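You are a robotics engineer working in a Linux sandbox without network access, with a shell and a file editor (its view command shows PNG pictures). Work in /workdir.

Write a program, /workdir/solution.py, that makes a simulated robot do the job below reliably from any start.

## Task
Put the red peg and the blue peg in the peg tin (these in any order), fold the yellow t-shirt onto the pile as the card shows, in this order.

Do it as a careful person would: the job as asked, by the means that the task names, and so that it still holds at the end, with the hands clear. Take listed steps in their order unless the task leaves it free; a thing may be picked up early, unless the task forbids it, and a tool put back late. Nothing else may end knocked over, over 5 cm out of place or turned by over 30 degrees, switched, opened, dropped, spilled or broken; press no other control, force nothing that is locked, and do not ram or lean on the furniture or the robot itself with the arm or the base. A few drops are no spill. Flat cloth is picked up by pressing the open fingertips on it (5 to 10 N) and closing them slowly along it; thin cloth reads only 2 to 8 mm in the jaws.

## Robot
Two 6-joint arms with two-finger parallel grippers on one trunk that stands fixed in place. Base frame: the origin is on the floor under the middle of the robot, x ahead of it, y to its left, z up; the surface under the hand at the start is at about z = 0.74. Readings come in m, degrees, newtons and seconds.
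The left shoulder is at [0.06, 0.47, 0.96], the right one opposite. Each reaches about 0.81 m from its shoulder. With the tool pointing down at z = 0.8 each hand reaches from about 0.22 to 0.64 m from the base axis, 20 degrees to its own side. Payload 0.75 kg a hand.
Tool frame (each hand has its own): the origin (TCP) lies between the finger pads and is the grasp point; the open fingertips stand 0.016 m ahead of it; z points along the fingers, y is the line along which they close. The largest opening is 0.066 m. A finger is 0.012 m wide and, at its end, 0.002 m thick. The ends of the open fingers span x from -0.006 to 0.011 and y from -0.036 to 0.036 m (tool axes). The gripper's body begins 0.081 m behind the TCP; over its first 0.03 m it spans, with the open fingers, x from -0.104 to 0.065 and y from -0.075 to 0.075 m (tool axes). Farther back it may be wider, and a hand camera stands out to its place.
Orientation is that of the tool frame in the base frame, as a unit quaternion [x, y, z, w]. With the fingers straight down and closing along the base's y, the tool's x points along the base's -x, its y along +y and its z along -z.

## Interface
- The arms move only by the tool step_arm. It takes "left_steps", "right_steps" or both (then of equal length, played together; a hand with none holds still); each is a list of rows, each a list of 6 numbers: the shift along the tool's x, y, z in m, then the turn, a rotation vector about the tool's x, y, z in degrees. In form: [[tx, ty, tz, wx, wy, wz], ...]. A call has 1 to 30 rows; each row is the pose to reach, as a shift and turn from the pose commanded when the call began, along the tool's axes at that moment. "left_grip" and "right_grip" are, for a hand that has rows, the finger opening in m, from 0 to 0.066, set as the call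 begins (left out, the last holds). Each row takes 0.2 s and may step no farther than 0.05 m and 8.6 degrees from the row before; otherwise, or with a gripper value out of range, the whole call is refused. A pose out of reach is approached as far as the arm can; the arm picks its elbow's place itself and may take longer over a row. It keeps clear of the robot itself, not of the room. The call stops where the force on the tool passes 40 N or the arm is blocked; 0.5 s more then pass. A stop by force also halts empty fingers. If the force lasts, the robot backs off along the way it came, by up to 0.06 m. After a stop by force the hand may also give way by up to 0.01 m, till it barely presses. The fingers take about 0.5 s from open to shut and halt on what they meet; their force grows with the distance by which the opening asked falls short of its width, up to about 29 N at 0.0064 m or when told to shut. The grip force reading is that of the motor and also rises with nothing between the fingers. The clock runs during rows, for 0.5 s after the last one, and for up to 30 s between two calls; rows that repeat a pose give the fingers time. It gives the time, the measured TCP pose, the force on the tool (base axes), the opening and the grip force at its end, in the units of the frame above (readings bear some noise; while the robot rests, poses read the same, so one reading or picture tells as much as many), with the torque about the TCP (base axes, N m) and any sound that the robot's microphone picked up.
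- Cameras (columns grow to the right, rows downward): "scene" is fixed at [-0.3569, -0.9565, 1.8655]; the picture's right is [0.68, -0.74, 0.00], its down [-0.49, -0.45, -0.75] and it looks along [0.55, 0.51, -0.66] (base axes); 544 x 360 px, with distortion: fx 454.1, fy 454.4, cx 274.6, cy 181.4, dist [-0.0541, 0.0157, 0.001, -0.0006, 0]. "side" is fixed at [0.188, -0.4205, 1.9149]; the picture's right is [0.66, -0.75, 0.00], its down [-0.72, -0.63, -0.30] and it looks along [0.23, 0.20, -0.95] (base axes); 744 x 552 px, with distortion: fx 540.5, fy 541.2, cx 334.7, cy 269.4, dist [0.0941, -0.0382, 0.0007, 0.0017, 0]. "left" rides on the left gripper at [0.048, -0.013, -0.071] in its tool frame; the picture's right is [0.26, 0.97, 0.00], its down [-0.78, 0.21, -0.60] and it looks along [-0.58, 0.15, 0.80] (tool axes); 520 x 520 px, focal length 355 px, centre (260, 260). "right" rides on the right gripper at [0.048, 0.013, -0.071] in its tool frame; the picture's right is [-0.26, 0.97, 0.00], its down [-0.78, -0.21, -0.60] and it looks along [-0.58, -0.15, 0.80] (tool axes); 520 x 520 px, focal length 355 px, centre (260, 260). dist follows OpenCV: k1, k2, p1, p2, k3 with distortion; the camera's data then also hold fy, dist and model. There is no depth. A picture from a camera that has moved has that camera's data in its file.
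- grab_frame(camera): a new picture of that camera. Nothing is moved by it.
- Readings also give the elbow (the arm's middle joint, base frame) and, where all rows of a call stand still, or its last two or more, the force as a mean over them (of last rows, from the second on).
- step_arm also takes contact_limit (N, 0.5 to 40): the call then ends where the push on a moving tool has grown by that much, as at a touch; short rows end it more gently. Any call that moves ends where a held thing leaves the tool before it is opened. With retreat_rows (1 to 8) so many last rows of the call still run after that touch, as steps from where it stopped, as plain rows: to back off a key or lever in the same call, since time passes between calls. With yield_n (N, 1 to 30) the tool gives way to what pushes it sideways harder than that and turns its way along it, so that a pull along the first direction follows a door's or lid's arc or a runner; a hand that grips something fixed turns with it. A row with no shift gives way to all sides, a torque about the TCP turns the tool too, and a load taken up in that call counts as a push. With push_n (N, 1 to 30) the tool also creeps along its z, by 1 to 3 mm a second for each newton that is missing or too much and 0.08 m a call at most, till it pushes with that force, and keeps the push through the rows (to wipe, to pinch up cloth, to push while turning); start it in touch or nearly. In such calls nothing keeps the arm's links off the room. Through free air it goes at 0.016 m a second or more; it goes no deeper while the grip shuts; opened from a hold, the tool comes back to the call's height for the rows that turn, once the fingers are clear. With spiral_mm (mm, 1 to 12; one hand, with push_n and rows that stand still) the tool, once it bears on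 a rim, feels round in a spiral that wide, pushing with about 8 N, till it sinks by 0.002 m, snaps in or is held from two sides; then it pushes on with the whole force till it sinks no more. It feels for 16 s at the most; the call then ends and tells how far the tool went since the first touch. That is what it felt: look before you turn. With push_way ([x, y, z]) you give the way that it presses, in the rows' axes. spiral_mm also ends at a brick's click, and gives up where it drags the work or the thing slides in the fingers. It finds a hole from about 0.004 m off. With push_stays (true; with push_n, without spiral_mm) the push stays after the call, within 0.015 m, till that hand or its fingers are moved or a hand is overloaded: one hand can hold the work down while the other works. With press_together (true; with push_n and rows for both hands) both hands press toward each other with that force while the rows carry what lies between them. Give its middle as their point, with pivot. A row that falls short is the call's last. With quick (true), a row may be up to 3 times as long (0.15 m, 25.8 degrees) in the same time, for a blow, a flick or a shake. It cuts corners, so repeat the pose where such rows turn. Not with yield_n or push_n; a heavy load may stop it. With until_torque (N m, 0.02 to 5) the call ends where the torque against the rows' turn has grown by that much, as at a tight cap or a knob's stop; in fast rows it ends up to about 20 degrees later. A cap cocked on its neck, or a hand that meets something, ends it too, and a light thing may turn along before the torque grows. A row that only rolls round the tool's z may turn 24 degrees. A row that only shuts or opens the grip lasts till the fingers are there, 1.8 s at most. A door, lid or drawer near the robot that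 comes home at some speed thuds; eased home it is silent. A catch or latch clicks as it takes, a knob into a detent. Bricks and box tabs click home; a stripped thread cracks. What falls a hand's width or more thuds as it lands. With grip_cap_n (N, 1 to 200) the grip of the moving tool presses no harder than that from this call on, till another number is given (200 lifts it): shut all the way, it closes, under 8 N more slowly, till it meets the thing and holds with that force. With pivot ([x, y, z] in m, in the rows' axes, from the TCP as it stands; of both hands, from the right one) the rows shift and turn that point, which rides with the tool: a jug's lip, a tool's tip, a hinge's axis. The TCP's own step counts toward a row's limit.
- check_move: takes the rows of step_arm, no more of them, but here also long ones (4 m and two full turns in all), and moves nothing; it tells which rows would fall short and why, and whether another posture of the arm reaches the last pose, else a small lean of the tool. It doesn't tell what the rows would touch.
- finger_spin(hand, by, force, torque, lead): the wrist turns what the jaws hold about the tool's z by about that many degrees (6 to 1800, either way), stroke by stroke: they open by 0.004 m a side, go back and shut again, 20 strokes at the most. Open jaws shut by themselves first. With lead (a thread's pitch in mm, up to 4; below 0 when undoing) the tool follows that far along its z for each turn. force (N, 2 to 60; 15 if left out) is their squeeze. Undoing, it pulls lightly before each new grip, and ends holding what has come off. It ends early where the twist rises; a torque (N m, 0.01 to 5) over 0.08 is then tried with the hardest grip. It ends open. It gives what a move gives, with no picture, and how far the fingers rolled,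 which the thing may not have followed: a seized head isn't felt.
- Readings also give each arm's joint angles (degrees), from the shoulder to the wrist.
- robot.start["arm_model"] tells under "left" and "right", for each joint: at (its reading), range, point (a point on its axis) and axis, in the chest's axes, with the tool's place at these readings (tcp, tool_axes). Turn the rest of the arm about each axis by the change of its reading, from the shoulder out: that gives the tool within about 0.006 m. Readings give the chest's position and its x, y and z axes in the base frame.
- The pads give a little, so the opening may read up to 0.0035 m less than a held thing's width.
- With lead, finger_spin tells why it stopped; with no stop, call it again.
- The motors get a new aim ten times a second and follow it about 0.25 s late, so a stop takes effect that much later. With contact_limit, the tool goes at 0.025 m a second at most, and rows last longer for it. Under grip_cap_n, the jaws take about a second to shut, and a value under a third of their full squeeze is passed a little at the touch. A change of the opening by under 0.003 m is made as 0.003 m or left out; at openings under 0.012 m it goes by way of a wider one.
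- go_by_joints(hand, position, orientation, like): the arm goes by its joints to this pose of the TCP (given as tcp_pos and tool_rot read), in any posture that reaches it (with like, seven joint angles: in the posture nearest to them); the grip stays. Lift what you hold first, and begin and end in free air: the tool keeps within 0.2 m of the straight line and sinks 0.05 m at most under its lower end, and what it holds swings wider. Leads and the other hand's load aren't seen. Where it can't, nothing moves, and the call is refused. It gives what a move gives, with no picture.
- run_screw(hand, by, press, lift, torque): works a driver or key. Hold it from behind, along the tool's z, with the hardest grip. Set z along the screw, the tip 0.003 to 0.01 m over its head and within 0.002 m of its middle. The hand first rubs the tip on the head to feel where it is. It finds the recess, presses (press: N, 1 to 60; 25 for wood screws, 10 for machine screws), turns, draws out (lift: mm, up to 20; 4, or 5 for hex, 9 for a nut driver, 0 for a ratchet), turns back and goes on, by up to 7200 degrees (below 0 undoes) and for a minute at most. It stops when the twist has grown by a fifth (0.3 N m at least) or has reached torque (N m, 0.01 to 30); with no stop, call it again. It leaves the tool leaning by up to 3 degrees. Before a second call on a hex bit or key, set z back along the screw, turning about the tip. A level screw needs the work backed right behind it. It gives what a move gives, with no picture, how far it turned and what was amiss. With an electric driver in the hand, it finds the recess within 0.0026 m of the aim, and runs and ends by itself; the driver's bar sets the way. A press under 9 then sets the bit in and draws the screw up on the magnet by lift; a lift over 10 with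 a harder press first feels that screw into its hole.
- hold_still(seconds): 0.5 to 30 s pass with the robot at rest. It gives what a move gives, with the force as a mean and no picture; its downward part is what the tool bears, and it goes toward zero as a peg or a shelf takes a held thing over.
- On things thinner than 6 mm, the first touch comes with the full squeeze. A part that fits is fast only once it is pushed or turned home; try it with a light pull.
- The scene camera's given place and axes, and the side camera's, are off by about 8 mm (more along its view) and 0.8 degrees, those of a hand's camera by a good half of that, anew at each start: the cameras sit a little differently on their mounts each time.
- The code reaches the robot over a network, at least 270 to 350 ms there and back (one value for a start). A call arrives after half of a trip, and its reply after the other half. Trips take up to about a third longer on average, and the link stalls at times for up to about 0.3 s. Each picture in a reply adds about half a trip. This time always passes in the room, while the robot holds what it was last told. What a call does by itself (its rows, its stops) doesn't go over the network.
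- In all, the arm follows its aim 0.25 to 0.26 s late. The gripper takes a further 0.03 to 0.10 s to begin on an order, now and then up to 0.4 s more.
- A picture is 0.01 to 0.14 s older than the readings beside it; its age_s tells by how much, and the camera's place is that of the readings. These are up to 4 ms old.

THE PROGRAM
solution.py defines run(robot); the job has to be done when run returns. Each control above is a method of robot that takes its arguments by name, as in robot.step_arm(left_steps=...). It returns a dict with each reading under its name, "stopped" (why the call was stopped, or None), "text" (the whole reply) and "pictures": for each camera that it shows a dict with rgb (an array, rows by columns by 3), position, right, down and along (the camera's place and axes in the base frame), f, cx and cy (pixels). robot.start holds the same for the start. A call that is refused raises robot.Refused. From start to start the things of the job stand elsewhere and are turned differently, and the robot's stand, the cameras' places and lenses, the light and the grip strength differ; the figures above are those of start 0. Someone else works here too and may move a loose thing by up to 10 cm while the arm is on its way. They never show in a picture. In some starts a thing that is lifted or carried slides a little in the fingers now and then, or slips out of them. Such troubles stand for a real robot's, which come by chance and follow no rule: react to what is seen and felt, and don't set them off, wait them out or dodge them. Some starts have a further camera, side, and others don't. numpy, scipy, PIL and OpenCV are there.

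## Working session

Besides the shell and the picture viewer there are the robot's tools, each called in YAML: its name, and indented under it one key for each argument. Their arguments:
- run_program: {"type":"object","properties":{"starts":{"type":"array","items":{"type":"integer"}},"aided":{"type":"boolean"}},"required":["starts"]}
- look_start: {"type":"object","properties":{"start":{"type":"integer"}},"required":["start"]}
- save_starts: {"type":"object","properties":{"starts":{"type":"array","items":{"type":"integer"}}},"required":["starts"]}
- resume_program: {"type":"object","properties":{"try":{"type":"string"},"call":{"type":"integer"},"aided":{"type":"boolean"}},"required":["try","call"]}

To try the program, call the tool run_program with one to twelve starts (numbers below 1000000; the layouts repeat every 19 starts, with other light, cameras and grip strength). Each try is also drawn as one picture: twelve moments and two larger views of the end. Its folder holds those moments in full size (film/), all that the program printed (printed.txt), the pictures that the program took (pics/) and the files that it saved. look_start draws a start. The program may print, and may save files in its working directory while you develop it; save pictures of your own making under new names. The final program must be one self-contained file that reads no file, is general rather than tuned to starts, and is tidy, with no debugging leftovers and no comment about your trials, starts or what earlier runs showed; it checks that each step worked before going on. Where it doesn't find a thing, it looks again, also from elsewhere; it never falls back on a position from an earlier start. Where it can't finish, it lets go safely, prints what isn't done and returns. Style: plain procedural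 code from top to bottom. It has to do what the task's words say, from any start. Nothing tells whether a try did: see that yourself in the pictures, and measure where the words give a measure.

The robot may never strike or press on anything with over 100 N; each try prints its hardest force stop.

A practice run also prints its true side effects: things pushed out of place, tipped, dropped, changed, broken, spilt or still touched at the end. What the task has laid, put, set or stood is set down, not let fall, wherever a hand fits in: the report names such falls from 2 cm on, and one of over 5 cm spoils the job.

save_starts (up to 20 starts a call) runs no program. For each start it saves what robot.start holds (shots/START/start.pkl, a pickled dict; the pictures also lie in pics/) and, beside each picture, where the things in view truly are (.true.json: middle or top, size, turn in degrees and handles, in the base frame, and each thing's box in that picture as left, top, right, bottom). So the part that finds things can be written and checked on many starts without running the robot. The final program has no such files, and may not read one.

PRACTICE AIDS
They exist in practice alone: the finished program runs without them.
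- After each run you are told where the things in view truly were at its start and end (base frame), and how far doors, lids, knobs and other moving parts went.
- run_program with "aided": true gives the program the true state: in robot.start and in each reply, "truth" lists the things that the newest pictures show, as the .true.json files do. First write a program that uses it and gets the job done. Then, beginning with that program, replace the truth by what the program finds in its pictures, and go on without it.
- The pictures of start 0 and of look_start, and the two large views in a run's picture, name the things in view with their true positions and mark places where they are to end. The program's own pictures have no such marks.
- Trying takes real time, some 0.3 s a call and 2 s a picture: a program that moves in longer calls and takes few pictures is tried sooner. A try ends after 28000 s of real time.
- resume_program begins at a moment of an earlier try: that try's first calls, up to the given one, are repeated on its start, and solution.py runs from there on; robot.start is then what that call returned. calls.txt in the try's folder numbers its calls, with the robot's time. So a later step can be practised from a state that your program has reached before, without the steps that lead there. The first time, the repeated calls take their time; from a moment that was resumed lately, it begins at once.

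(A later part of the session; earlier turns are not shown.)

View /workdir/v/sides_a.png

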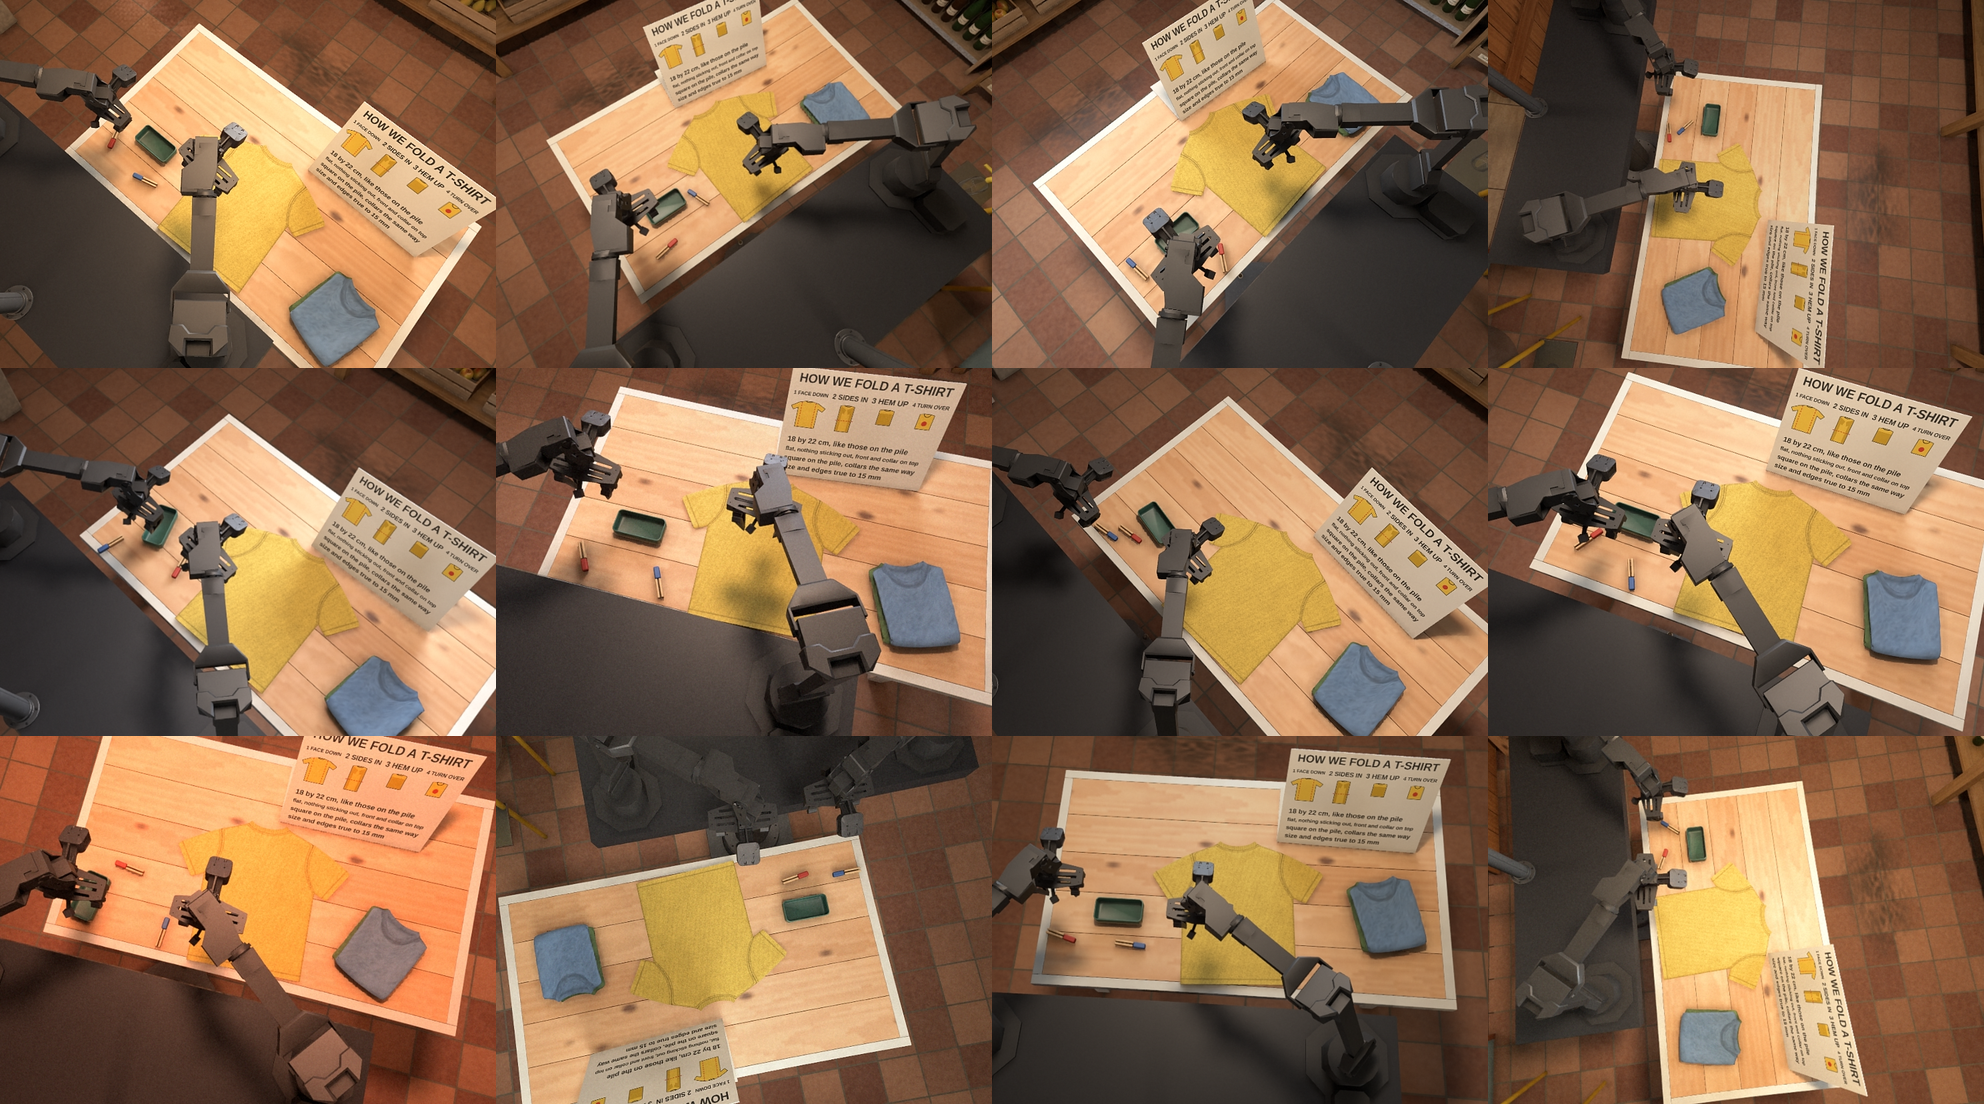

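```bash
cd /workdir; cat shots/12/pics/000_side.true.json; echo; cat > tools.py <<'EOF'
import numpy as np, cv2, pickle, json, glob
from PIL import Image
def project(cam, P):
    P=np.asarray(P,float)
    d=P-np.asarray(cam['position'])
    x=d@np.asarray(cam['right']); y=d@np.asarray(cam['down']); z=d@np.asarray(cam['along'])
    z=np.where(z<1e-3,1e-3,z)
    x=x/z;y=y/z
    if 'dist' in cam:
        k1,k2,p1,p2,k3=cam['dist']
        r2=np.minimum(x*x+y*y,2.0)
        s=1+k1*r2+k2*r2*r2+k3*r2**3
        x,y=x*s+2*p1*x*y+p2*(r2+2*x*x), y*s+p1*(r2+2*y*y)+2*p2*x*y
    return np.stack([cam['cx']+cam['f']*x, cam['cy']+cam.get('fy',cam['f'])*y],-1)
def ortho(cam,z=0.742,xr=(0.1,0.95),yr=(-0.95,0.5),res=0.001):
    xs=np.arange(xr[1],xr[0],-res); ys=np.arange(yr[1],yr[0],-res)
    X,Y=np.meshgrid(xs,ys,indexing='ij')
    uv=project(cam,np.stack([X,Y,np.full_like(X,z)],-1)).astype(np.float32)
    return cv2.remap(cam['rgb'],uv[...,0]-0.5,uv[...,1]-0.5,cv2.INTER_CUBIC)
def grid(im,xr=(0.1,0.95),yr=(-0.95,0.5),res=0.001,step=0.1):
    im=im.copy()
    for x in np.arange(np.ceil(xr[0]/step)*step,xr[1],step):
        r=int(round((xr[1]-x)/res)); 
        for y in np.arange(np.ceil(yr[0]/step)*step,yr[1],step):
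            c=int(round((yr[1]-y)/res)); cv2.drawMarker(im,(c,r),(0,0,255),cv2.MARKER_CROSS,7,1)
        cv2.putText(im,f'{x:.2f}',(2,r),0,0.4,(0,255,255))
    for y in np.arange(np.ceil(yr[0]/step)*step,yr[1],step):
        c=int(round((yr[1]-y)/res)); cv2.putText(im,f'{y:.2f}',(c-15,12),0,0.4,(0,255,255))
    return im
def start(i): return pickle.load(open(f'/workdir/shots/{i}/start.pkl','rb'))
def truth(i):
    T={}
    for f in glob.glob(f'/workdir/shots/{i}/pics/*.true.json'):
        for t in json.load(open(f))['things']: T[t['name']]=t
    return T
def loadpic(p):
    c=json.load(open(p.replace('.png','.json'))); c['rgb']=np.array(Image.open(p).convert('RGB'))
    for k in ('position','right','down','along'): c[k]=np.array(c[k])
    return c
def save(im,p): Image.fromarray(im).save(p)
EOF
python3 -c "
from tools import *
save(grid(ortho(start(9)['pictures']['side'])),'v/o9.png')
"
```

```text
{"time_s": 0.0, "things": [{"name": "red peg", "centre": [0.431, 0.008, 0.748], "size": [0.09, 0.016, 0.016], "yaw": 67.0, "tilt": 0, "foot_top_z": [0.74, 0.756], "box": [171, 252, 223, 280]}, {"name": "wash tin", "top": [0.326, 0.114, 0.744], "size": [0.134, 0.064], "yaw": -177.0}, {"name": "blue peg", "centre": [0.294, -0.12, 0.748], "size": [0.09, 0.016, 0.016], "yaw": 157.0, "tilt": 0, "foot_top_z": [0.74, 0.756], "box": [255, 315, 284, 368]}, {"name": "yellow t-shirt", "centre": [0.481, -0.33, 0.742], "corners": [[0.241, -0.176, 0.742], [0.259, -0.508, 0.742], [0.609, -0.576, 0.743], [0.583, -0.072, 0.743]], "top_z": 0.748, "own_corners": [[0.259, -0.508, 0.742], [0.241, -0.176, 0.742], [0.583, -0.072, 0.743], [0.609, -0.576, 0.743]], "lies_open": 1.0, "neck": [0.684, -0.319, 0.742], "box": [241, 126, 527, 374]}, {"name": "peg tin", "centre": [0.326, 0.114, 0.757], "size":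 [0.14, 0.07, 0.035], "yaw": -177.0, "tilt": 0, "foot_top_z": [0.74, 0.775], "box": [101, 281, 152, 369]}, {"name": "folded blue t-shirt", "centre": [0.366, -0.677, 0.771], "size": [0.189, 0.229, 0.021], "yaw": -87.0, "tilt": 0, "foot_top_z": [0.761, 0.782], "box": [545, 229, 670, 357]}, {"name": "folded green t-shirt", "centre": [0.377, -0.671, 0.75], "size": [0.189, 0.229, 0.021], "yaw": -90.0, "tilt": 0, "foot_top_z": [0.738, 0.762], "box": [544, 233, 560, 330]}, {"name": "folding card", "centre": [0.816, -0.509, 0.873], "size": [0.42, 0.193, 0.265], "yaw": -87.0, "tilt": 0, "foot_top_z": [0.74, 1.005], "box": [362, -36, 634, 123]}]}
```

View /workdir/v/o9.png

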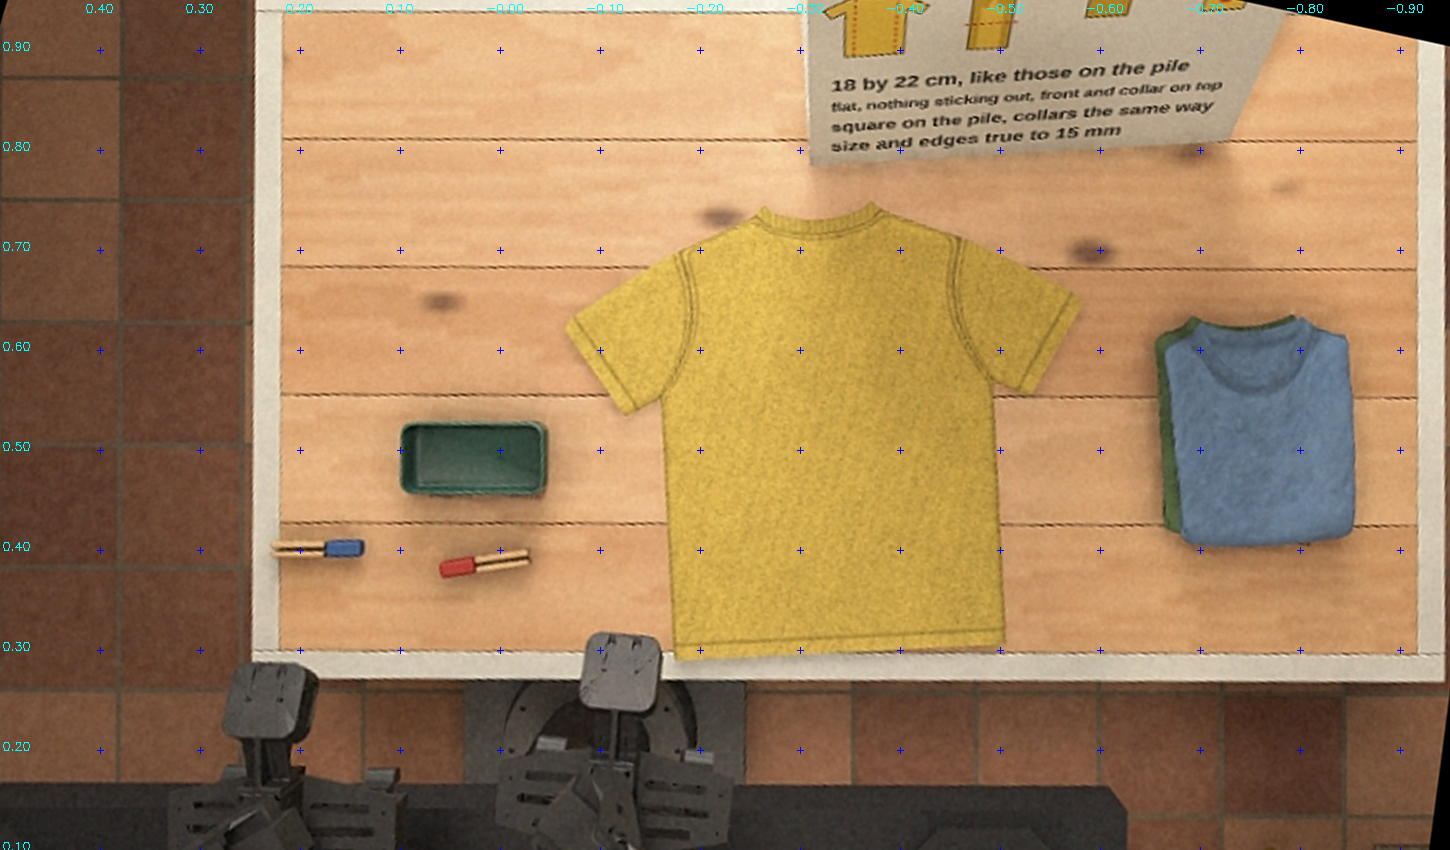

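```bash
cd /workdir; mkdir -p exp; cat > exp/lib0.py <<'EOF'
import numpy as np, cv2, time
from scipy.spatial.transform import Rotation as Rot
np.set_printoptions(precision=4, suppress=True, linewidth=160)
S = {}
def tool_rot(heading, tilt=0.0, roll=0.0):
    return Rot.from_euler('ZY',[heading,-tilt],degrees=True).as_matrix() @ np.diag([-1.,1,-1]) @ Rot.from_euler('z',roll,degrees=True).as_matrix()
def measured(hand):
    r=S['last']; return np.array(r[hand+'_tcp_pos']), Rot.from_quat(r[hand+'_tool_rot']).as_matrix()
def init(robot):
    S['robot']=robot; S['last']=robot.start
    for h in ('left','right'): S[h]=measured(h)
def show(hand,tag=''):
    r=S['last']; p,R=measured(hand); c,C=S[hand]
    print(f"{tag} t={r['time']:.1f} p={p} p-c={(p-c)*1000} rot={np.degrees(Rot.from_matrix(R@C.T).as_rotvec()).round(1)} F={r[hand+'_force']} gap={r[hand+'_finger_gap']} gf={r[hand+'_gripper_force']} stop={r['stopped']} pics={list(r.get('pictures',{}))}")
def move(hand, poses, step=0.03, turn=7.0, grip=None, hold=0, **kw):
    p0,R0=S[hand]; rows=[]
    for p,R in poses:
        p=np.array(p,float); R=R0 if R is None else R
        w=Rot.from_matrix(R0.T@R).as_rotvec()
        n=max(1,int(np.ceil(max(np.linalg.norm(p-p0)/step,np.degrees(np.linalg.norm(w))/turn)-1e-6)))
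        for k in range(1,n+1): rows.append((p0+(p-p0)*k/n,R0@Rot.from_rotvec(w*k/n).as_matrix()))
        p0,R0=p,R
    rows+= [rows[-1]]*hold
    while rows:
        part,rows=rows[:30],rows[30:]
        c,C=S[hand]
        a={hand+'_steps':[[*map(float,C.T@(p-c)),*map(float,np.degrees(Rot.from_matrix(C.T@R).as_rotvec()))] for p,R in part]}
        if grip is not None: a[hand+'_grip']=grip
        S['last']=S['robot'].step_arm(**a,**kw)
        S[hand]=part[-1]
        if S['last']['stopped']:
            S[hand]=measured(hand); break
    return S['last']
def grab(cam):
    r=S['robot'].grab_frame(camera=cam); return r['pictures'][cam]
EOF
cat exp/lib0.py > solution.py; cat >> solution.py <<'EOF'
def run(robot):
    init(robot); h='right'
    t0=time.time()
    print([a for a in dir(robot) if not a.startswith('_')])
    r=move(h,[((0.42,-0.40,1.15),tool_rot(0,-25))]); show(h,'look'); print(r['text']); print(list(r)); print(time.time()-t0)
    grab('right')
    r=move(h,[((0.60,-0.53,0.82),tool_rot(-5,0))]); show(h,'above'); print(time.time()-t0)
    grab('right')
    r=move(h,[((0.60,-0.53,0.775),None)]); show(h,'near')
    r=move(h,[((0.60,-0.53,0.73),None)],step=0.004,contact_limit=5); show(h,'touch'); print(r['text']); print(time.time()-t0)
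    grab('right')
    p,R=S[h]
    r=move(h,[(p,None)],hold=5,push_n=7); show(h,'push'); print(r['text'])
    r=move(h,[(p,None)],hold=8,push_n=7,grip=0.0); show(h,'pinch'); print(r['text']); print(time.time()-t0)
    grab('right'); grab('side')
    S[h]=measured(h)
    r=move(h,[((0.60,-0.50,0.83),None)],step=0.015); show(h,'lift'); print(time.time()-t0)
    grab('right'); grab('side'); grab('scene')
    r=move(h,[((0.60,-0.42,0.86),None),((0.60,-0.35,0.83),None),((0.60,-0.31,0.78),None)],step=0.015); show(h,'over')
    grab('right'); grab('side'); grab('scene')
    r=move(h,[(S[h][0],None)],hold=3,grip=0.04); show(h,'open')
    r=move(h,[((0.60,-0.31,0.86),None),((0.3,-0.6,1.0),None)]); show(h,'away')
    grab('side'); grab('scene'); print(time.time()-t0)
EOF
```

```text
(no output)
```

run_program:
  starts: [9]
  aided: true

```text
start 9: the program ran to its end; ended at 38 s after 23 calls; force stops 0; side effects: none; picture: runs/002_start9/film.png
truly, at the start (base frame, m): red peg middle [0.388, 0.013, 0.748], turned 99.0 degrees; wash tin top [0.495, 0.02, 0.744], turned -90.0 degrees; blue peg middle [0.402, 0.18, 0.748], turned -90.0 degrees; yellow t-shirt middle [0.531, -0.33, 0.742], its own corners (two of the hem, then the upper outer ends) [[0.309, -0.508, 0.742], [0.291, -0.176, 0.742], [0.633, -0.072, 0.743], [0.659, -0.576, 0.743]], the middle of its top edge [0.734, -0.319, 0.742], 100% lying open; peg tin middle [0.495, 0.02, 0.757], turned -90.0 degrees
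truly, at the end (base frame, m): red peg middle [0.388, 0.013, 0.748], turned 99.0 degrees; wash tin top [0.495, 0.02, 0.744], turned -90.0 degrees; blue peg middle [0.402, 0.18, 0.748], turned -90.0 degrees; yellow t-shirt middle [0.532, -0.308, 0.747], its own corners (two of the hem, then the upper outer ends) [[0.367, -0.491, 0.742], [0.302, -0.185, 0.742], [0.654, -0.103, 0.742], [0.652, -0.371, 0.76]], the middle of its top edge [0.721, -0.361, 0.742], 71% lying open; folded blue t-shirt middle [0.523, -0.752, 0.771], turned -87.0 degrees; folded green t-shirt middle [0.535, -0.746, 0.75], turned -90.0 degrees; peg tin middle [0.495, 0.02, 0.757], turned -90.0 degrees
f=0.0 stop=None pics=[]
time: 13.1
left_tcp_pos: [0.2851, 0.0454, 1.0551]
left_tool_rot: [0.002, 1.0, 0.008, -0.003]
left_force: [-1.2, 3.5, -2.2]
left_mean force: [-1.93, 3.71, -2.39]
left_torque: [-0.19, -0.08, -0.01]
left_finger_gap: 0.066
left_gripper_force: 0.0
left_joint angles: [62.1, 26.9, 0.0, 52.6, -0.1, 101.4, 61.8]
left_elbow: [0.1481, 0.3028, 1.2001]
right_tcp_pos: [0.6119, -0.4817, 0.7596]
right_tool_rot: [0.047, 0.998, 0.007, 0.046]
right_force: [-7.2, -0.4, 10.7]
right_mean force: [-4.36, -0.09, 7.31]
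right_torque: [-0.26, 0.37, -0.09]
right_finger_gap: 0.066
right_gripper_force: 0.0
right_joint angles: [-1.5, 51.0, 0.0, 67.8, 0.9, 56.0, 3.3]
right_elbow: [0.3299, -0.4771, 1.1029]
right joints allow a turn about the tool's z of: [170.0, -170.0]
chest position: [-0.0003, -0.0, 0.9599]
chest axes: [[1.0, 0.0, 0.0002], [0.0, 1.0, -0.0002], [-0.0002, 0.0002, 1.0]]
pinch t=20.6 p=[ 0.6138 -0.4835  0.7586] p-c=[ 4.9 -1.5 -1.5] rot=[-0.  -1.  -0.4] F=[-9.2, -0.6, 10.5] gap=0.0039 gf=9.2 stop=None pics=[]
time: 20.6
left_tcp_pos: [0.2851, 0.0454, 1.0554]
left_tool_rot: [0.002, 1.0, 0.008, -0.003]
left_force: [-0.7, 3.1, -1.4]
left_mean force: [-0.96, 2.35, -1.58]
left_torque: [-0.12, -0.06, 0.02]
left_finger_gap: 0.066
left_gripper_force: 0.1
left_joint angles: [62.1, 27.0, 0.0, 52.5, -0.1, 101.5, 61.8]
left_elbow: [0.1481, 0.3028, 1.2001]
right_tcp_pos: [0.6138, -0.4835, 0.7586]
right_tool_rot: [0.047, 0.998, 0.008, 0.05]
right_force: [-9.2, -0.6, 10.5]
right_mean force: [-9.05, -0.77, 10.14]
right_torque: [0.06, -0.14, -0.06]
right_finger_gap: 0.0039
right_gripper_force: 9.2
right_joint angles: [-1.7, 51.2, 0.0, 67.6, 0.9, 55.5, 3.3]
right_elbow: [0.331, -0.478, 1.1018]
right joints allow a turn about the tool's z of: [170.0, -170.0]
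chest position: [-0.0003, -0.0, 0.9599]
chest axes: [[1.0, 0.0, 0.0002], [0.0, 1.0, -0.0001], [-0.0002, 0.0001, 1.0]]
56.97737693786621
lift t=23.5 p=[ 0.5948 -0.4944  0.808 ] p-c=[ -5.2   5.6 -22. ] rot=[-0.1  1.8  0.6] F=[13.7, -1.2, -4.8] gap=0.0039 gf=9.3 stop=None pics=[]
73.95026993751526
over t=29.3 p=[ 0.5928 -0.3095  0.7713] p-c=[-7.2  0.5 -8.7] rot=[-0.4  1.   0.4] F=[-10.6, -3.6, 2.4] gap=0.0039 gf=9.2 stop=None pics=[]
open t=32.7 p=[ 0.5939 -0.3085  0.7713] p-c=[-6.1  1.5 -8.7] rot=[-0.3  0.8  0.4] F=[-4.0, -1.9, 2.3] gap=0.0399 gf=0.0 stop=None pics=[]
away t=37.1 p=[ 0.2994 -0.5999  0.9912] p-c=[-0.6  0.1 -8.8] rot=[0.4 0.6 0.4] F=[4.4, -2.8, -1.0] gap=0.0399 gf=0.1 stop=None pics=[]
138.0920329093933
```

```bash
cd /workdir; ls
```

```text
exp
pics
runs
shots
solution.py
start0
tools.py
v
```

```bash
cd /workdir; ls runs/002_start9 runs/002_start9/pics runs/002_start9/film; grep -v -E '^(left_|chest|right_|time:|right j)' runs/002_start9/printed.txt; cat runs/002_start9/calls.txt | cut -c1-200
```

```text
runs/002_start9:
calls.txt
film
film.png
pics
printed.txt
solution.py

runs/002_start9/film:
00_0s.png
01_7s.png
02_13s.png
03_13s.png
04_21s.png
05_25s.png
06_30s.png
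07_31s.png
08_37s.png
09_37s.png
10_38s.png
11_38s.png

runs/002_start9/pics:
000_left.json
000_left.png
000_right.json
000_right.png
000_scene.json
000_scene.png
000_side.json
000_side.png
002_right.json
002_right.png
005_right.json
005_right.png
008_right.json
008_right.png
013_right.json
013_right.png
014_side.json
014_side.png
016_right.json
016_right.png
017_side.json
017_side.png
018_scene.json
018_scene.png
020_right.json
020_right.png
021_side.json
021_side.png
023_scene.json
023_scene.png
027_side.json
027_side.png
028_scene.json
028_scene.png
['Refused', 'start']
look t=2.4 p=[ 0.3953 -0.3535  1.1347] p-c=[-24.7  46.5 -15.3] rot=[ 0.6 -5.5 -0. ] F=[-10.0, -3.0, -6.5] gap=0.066 gf=0.0 stop=None pics=[]
right hand out of reach, approached as far as the arm can: row 8 (row 8: joint 5 at its end (1 is at the shoulder); short by 0.026 m and 3.0 degrees)
['stopped', 'text', 'time', 'left_tcp_pos', 'left_tool_rot', 'left_force', 'left_torque', 'left_finger_gap', 'left_gripper_force', 'left_joint angles', 'left_elbow', 'right_tcp_pos', 'right_tool_rot', 'right_force', 'right_torque', 'right_finger_gap', 'right_gripper_force', 'right_joint angles', 'right_elbow', 'right hand out of reach, approached as far as the arm can', "right joints allow a turn about the tool's z of", 'chest position', 'chest axes', 'truth', 'pictures']
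1.8344826698303223
above t=6.6 p=[ 0.5995 -0.4813  0.8178] p-c=[-0.5 48.7 -2.2] rot=[ 0.7 -4.2 -0. ] F=[-10.7, 0.7, 1.5] gap=0.066 gf=0.1 stop=None pics=[]
7.462449550628662
near t=8.3 p=[ 0.6036 -0.4816  0.7745] p-c=[ 3.6 48.4 -0.5] rot=[ 0.7 -4.5 -0.2] F=[-8.0, 0.1, 2.6] gap=0.066 gf=0.0 stop=None pics=[]
touch t=10.6 p=[ 0.6089 -0.482   0.7601] p-c=[0. 0. 0.] rot=[0. 0. 0.] F=[4.3, 0.3, 0.8] gap=0.066 gf=0.0 stop=stopped in row 7 (right hand): the force on the tool changed by as much as was asked; the commanded pose now lies on the row's line, as far along as the tool got pics=[]
stopped in row 7 (right hand): the force on the tool changed by as much as was asked; the commanded pose now lies on the row's line, as far along as the tool got
13.734554767608643
push t=13.1 p=[ 0.6119 -0.4817  0.7596] p-c=[ 3.   0.3 -0.5] rot=[-0.1 -0.6 -0.4] F=[-7.2, -0.4, 10.7] gap=0.066 gf=0.0 stop=None pics=[]
pinch t=20.6 p=[ 0.6138 -0.4835  0.7586] p-c=[ 4.9 -1.5 -1.5] rot=[-0.  -1.  -0.4] F=[-9.2, -0.6, 10.5] gap=0.0039 gf=9.2 stop=None pics=[]
56.97737693786621
lift t=23.5 p=[ 0.5948 -0.4944  0.808 ] p-c=[ -5.2   5.6 -22. ] rot=[-0.1  1.8  0.6] F=[13.7, -1.2, -4.8] gap=0.0039 gf=9.3 stop=None pics=[]
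73.95026993751526
over t=29.3 p=[ 0.5928 -0.3095  0.7713] p-c=[-7.2  0.5 -8.7] rot=[-0.4  1.   0.4] F=[-10.6, -3.6, 2.4] gap=0.0039 gf=9.2 stop=None pics=[]
open t=32.7 p=[ 0.5939 -0.3085  0.7713] p-c=[-6.1  1.5 -8.7] rot=[-0.3  0.8  0.4] F=[-4.0, -1.9, 2.3] gap=0.0399 gf=0.0 stop=None pics=[]
away t=37.1 p=[ 0.2994 -0.5999  0.9912] p-c=[-0.6  0.1 -8.8] rot=[0.4 0.6 0.4] F=[4.4, -2.8, -1.0] gap=0.0399 gf=0.1 stop=None pics=[]
138.0920329093933
1 2.4 s step_arm
2 2.7 s grab_frame
3 6.6 s step_arm
4 6.9 s grab_frame
5 8.3 s step_arm
6 10.6 s step_arm
7 10.9 s grab_frame
8 13.1 s step_arm
9 20.6 s step_arm
10 20.9 s grab_frame
11 21.4 s grab_frame
12 23.5 s step_arm
13 23.8 s grab_frame
14 24.3 s grab_frame
15 24.8 s grab_frame
16 29.3 s step_arm
17 29.6 s grab_frame
18 30.1 s grab_frame
19 30.6 s grab_frame
20 32.7 s step_arm
21 37.1 s step_arm
22 37.5 s grab_frame
23 38.0 s grab_frame
```

View /workdir/runs/002_start9/film.png

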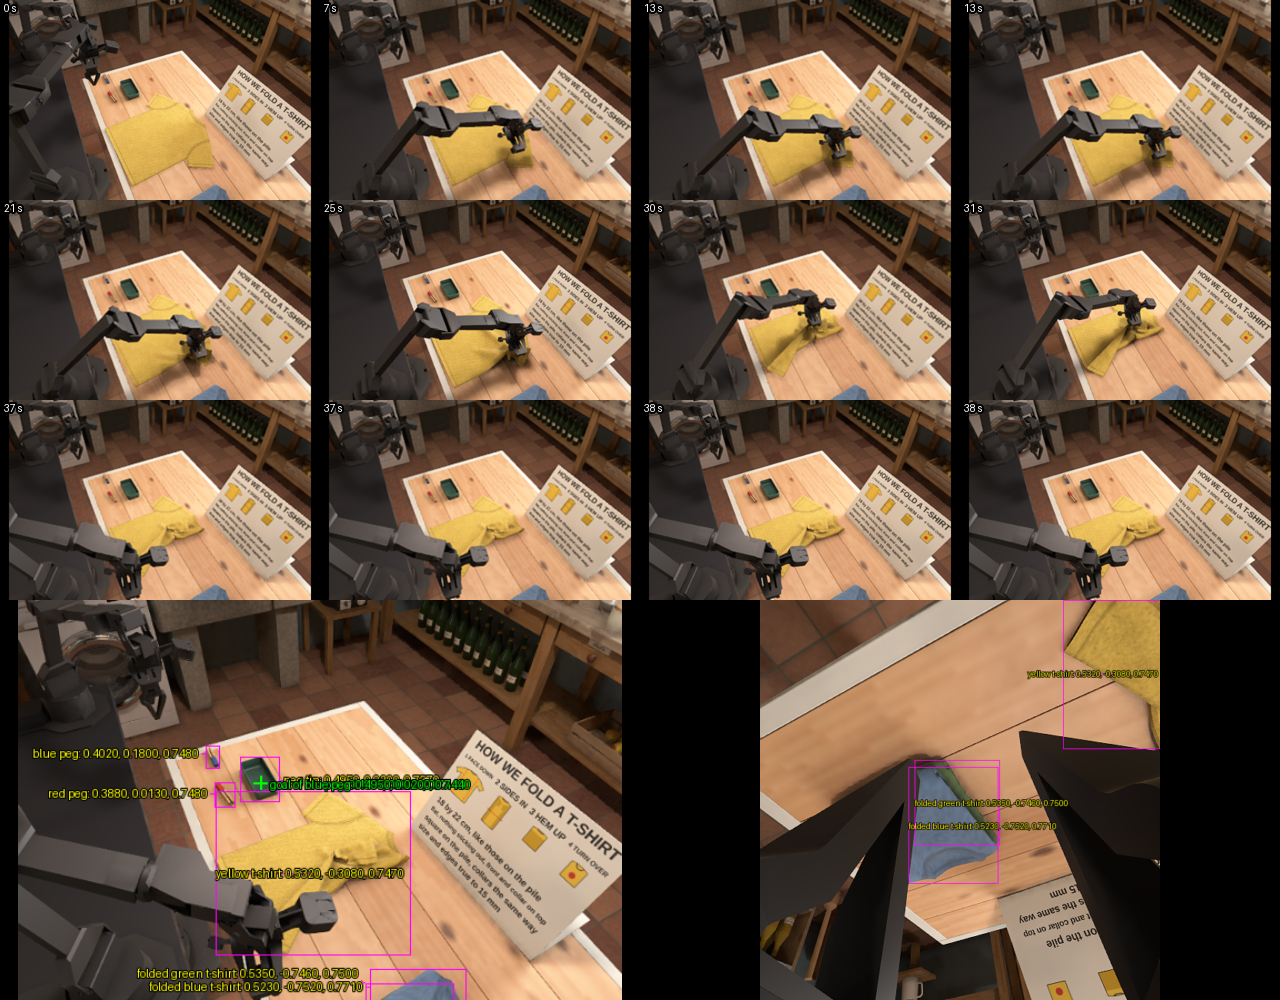

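```bash
cd /workdir; cat >> tools.py <<'EOF'
def sheet(ims,cols,p,size=None,labels=None):
    if size: ims=[cv2.resize(i,(int(i.shape[1]*size/i.shape[0]),size),interpolation=cv2.INTER_AREA) for i in ims]
    h=max(i.shape[0] for i in ims); w=max(i.shape[1] for i in ims)
    rows=(len(ims)+cols-1)//cols
    W=np.zeros((rows*h,cols*w,3),np.uint8)
    for k,i in enumerate(ims):
        i=i.copy()
        if labels: cv2.putText(i,str(labels[k]),(4,16),0,0.55,(0,255,0),2)
        W[(k//cols)*h:(k//cols)*h+i.shape[0],(k%cols)*w:(k%cols)*w+i.shape[1]]=i
    save(W,p)
EOF
python3 -c "
from tools import *
d='runs/002_start9/pics/'
ims=[loadpic(d+n+'.png')['rgb'] for n in ['002_right','008_right','013_right','016_right','020_right']]
ims.append(ortho(loadpic(d+'027_side.png'),xr=(0.26,0.78),yr=(-0.58,-0.06)))
sheet(ims,3,'v/a.png')
"
```

```text
(no output)
```

View /workdir/v/a.png

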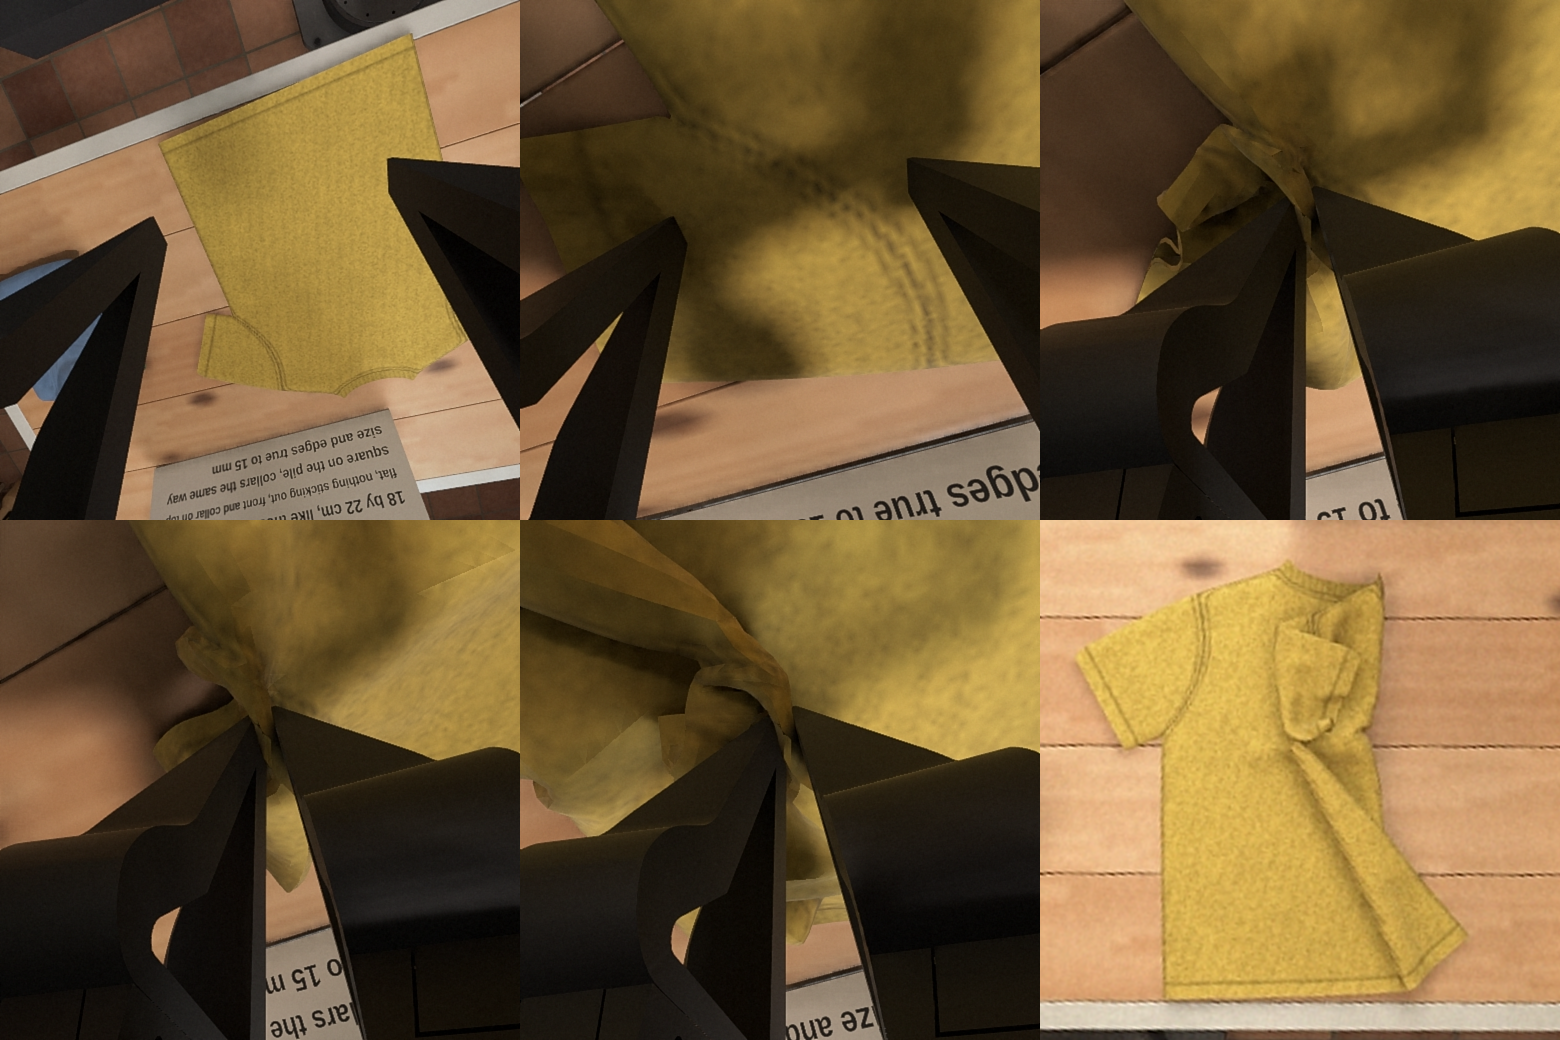

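```bash
cd /workdir; which gcc g++ cc clang rustc; cat >> exp/lib0.py <<'EOF'
SH={'left':np.array([0.06,0.47,0.96]),'right':np.array([0.06,-0.47,0.96])}
def joints(hand,p,R):
    a,b=0.3059,0.3
    w=np.array(p)-0.2*R[:,2]-SH[hand]; r=np.hypot(w[0],w[1]); d=np.hypot(r,w[2])
    c=(d*d-a*a-b*b)/(2*a*b)
    if abs(c)>1: return None
    be=np.arccos(c); up=np.arctan2(r,w[2])-np.arctan2(b*np.sin(be),a+b*np.cos(be))
    f=np.array([w[0]/r*np.sin(up+be),w[1]/r*np.sin(up+be),np.cos(up+be)])
    return np.degrees([np.arctan2(w[1],w[0]),up,be,np.arccos(f@R[:,2])])+[0,-11.31,11.31,0]
def reach(hand,p,R):
    q=joints(hand,p,R); return q is not None and q[1]<69 and q[2]>16 and q[3]<124
def hem(robot):
    t=[t for t in (robot.start['truth']['things'] if isinstance(robot.start['truth'],dict) else robot.start['truth']) if t['name']=='yellow t-shirt'][0]
    c=np.array(t['own_corners']); o=(c[0]+c[1])[:2]/2; v=(c[1]-c[0])[:2]; v/=np.linalg.norm(v)
    return o,np.array([v[1],-v[0]]),v
EOF
cat exp/lib0.py > solution.py; cat >> solution.py <<'EOF'
def run(robot):
    init(robot); h='right'; t0=time.time(); print(t0)
    o,u,v=hem(robot)
    for (x,y,z,hd,tl) in [(0.1,0.0,1.10,20,-5),(0.1,0.0,1.0,20,-15),(0.1,0.0,0.9,20,-15),(0.1,0.0,1.0,20,-15),(0.1,-0.2,1.08,0,-5),(0.15,-0.35,1.05,-30,-5),(0.2,-0.2,1.0,0,0),(0.2,0.0,1.0,0,0),(0.1,0.15,1.0,40,0),(0.22,0.15,0.95,0,10),(0.22,0.15,0.95,90,0),(0.15,0.0,1.05,90,0),(0.15,0.0,1.05,-60,0),(0.1,0.0,1.10,20,-5)]:
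        p=np.array([o[0]+x,o[1]+y,z]); R=tool_rot(hd,tl)
        if not reach(h,p,R): print('skip',p,joints(h,p,R)); continue
        r=move(h,[(p,R)],step=0.04,turn=8); show(h,'look'); print(r['right_joint angles'],joints(h,*measured(h)))
        grab('right')
    print(time.time())
EOF
```

```text
which: no gcc in (/usr/local/sbin:/usr/local/bin:/usr/sbin:/usr/bin:/sbin:/bin)
which: no g++ in (/usr/local/sbin:/usr/local/bin:/usr/sbin:/usr/bin:/sbin:/bin)
which: no cc in (/usr/local/sbin:/usr/local/bin:/usr/sbin:/usr/bin:/sbin:/bin)
which: no clang in (/usr/local/sbin:/usr/local/bin:/usr/sbin:/usr/bin:/sbin:/bin)
which: no rustc in (/usr/local/sbin:/usr/local/bin:/usr/sbin:/usr/bin:/sbin:/bin)
```

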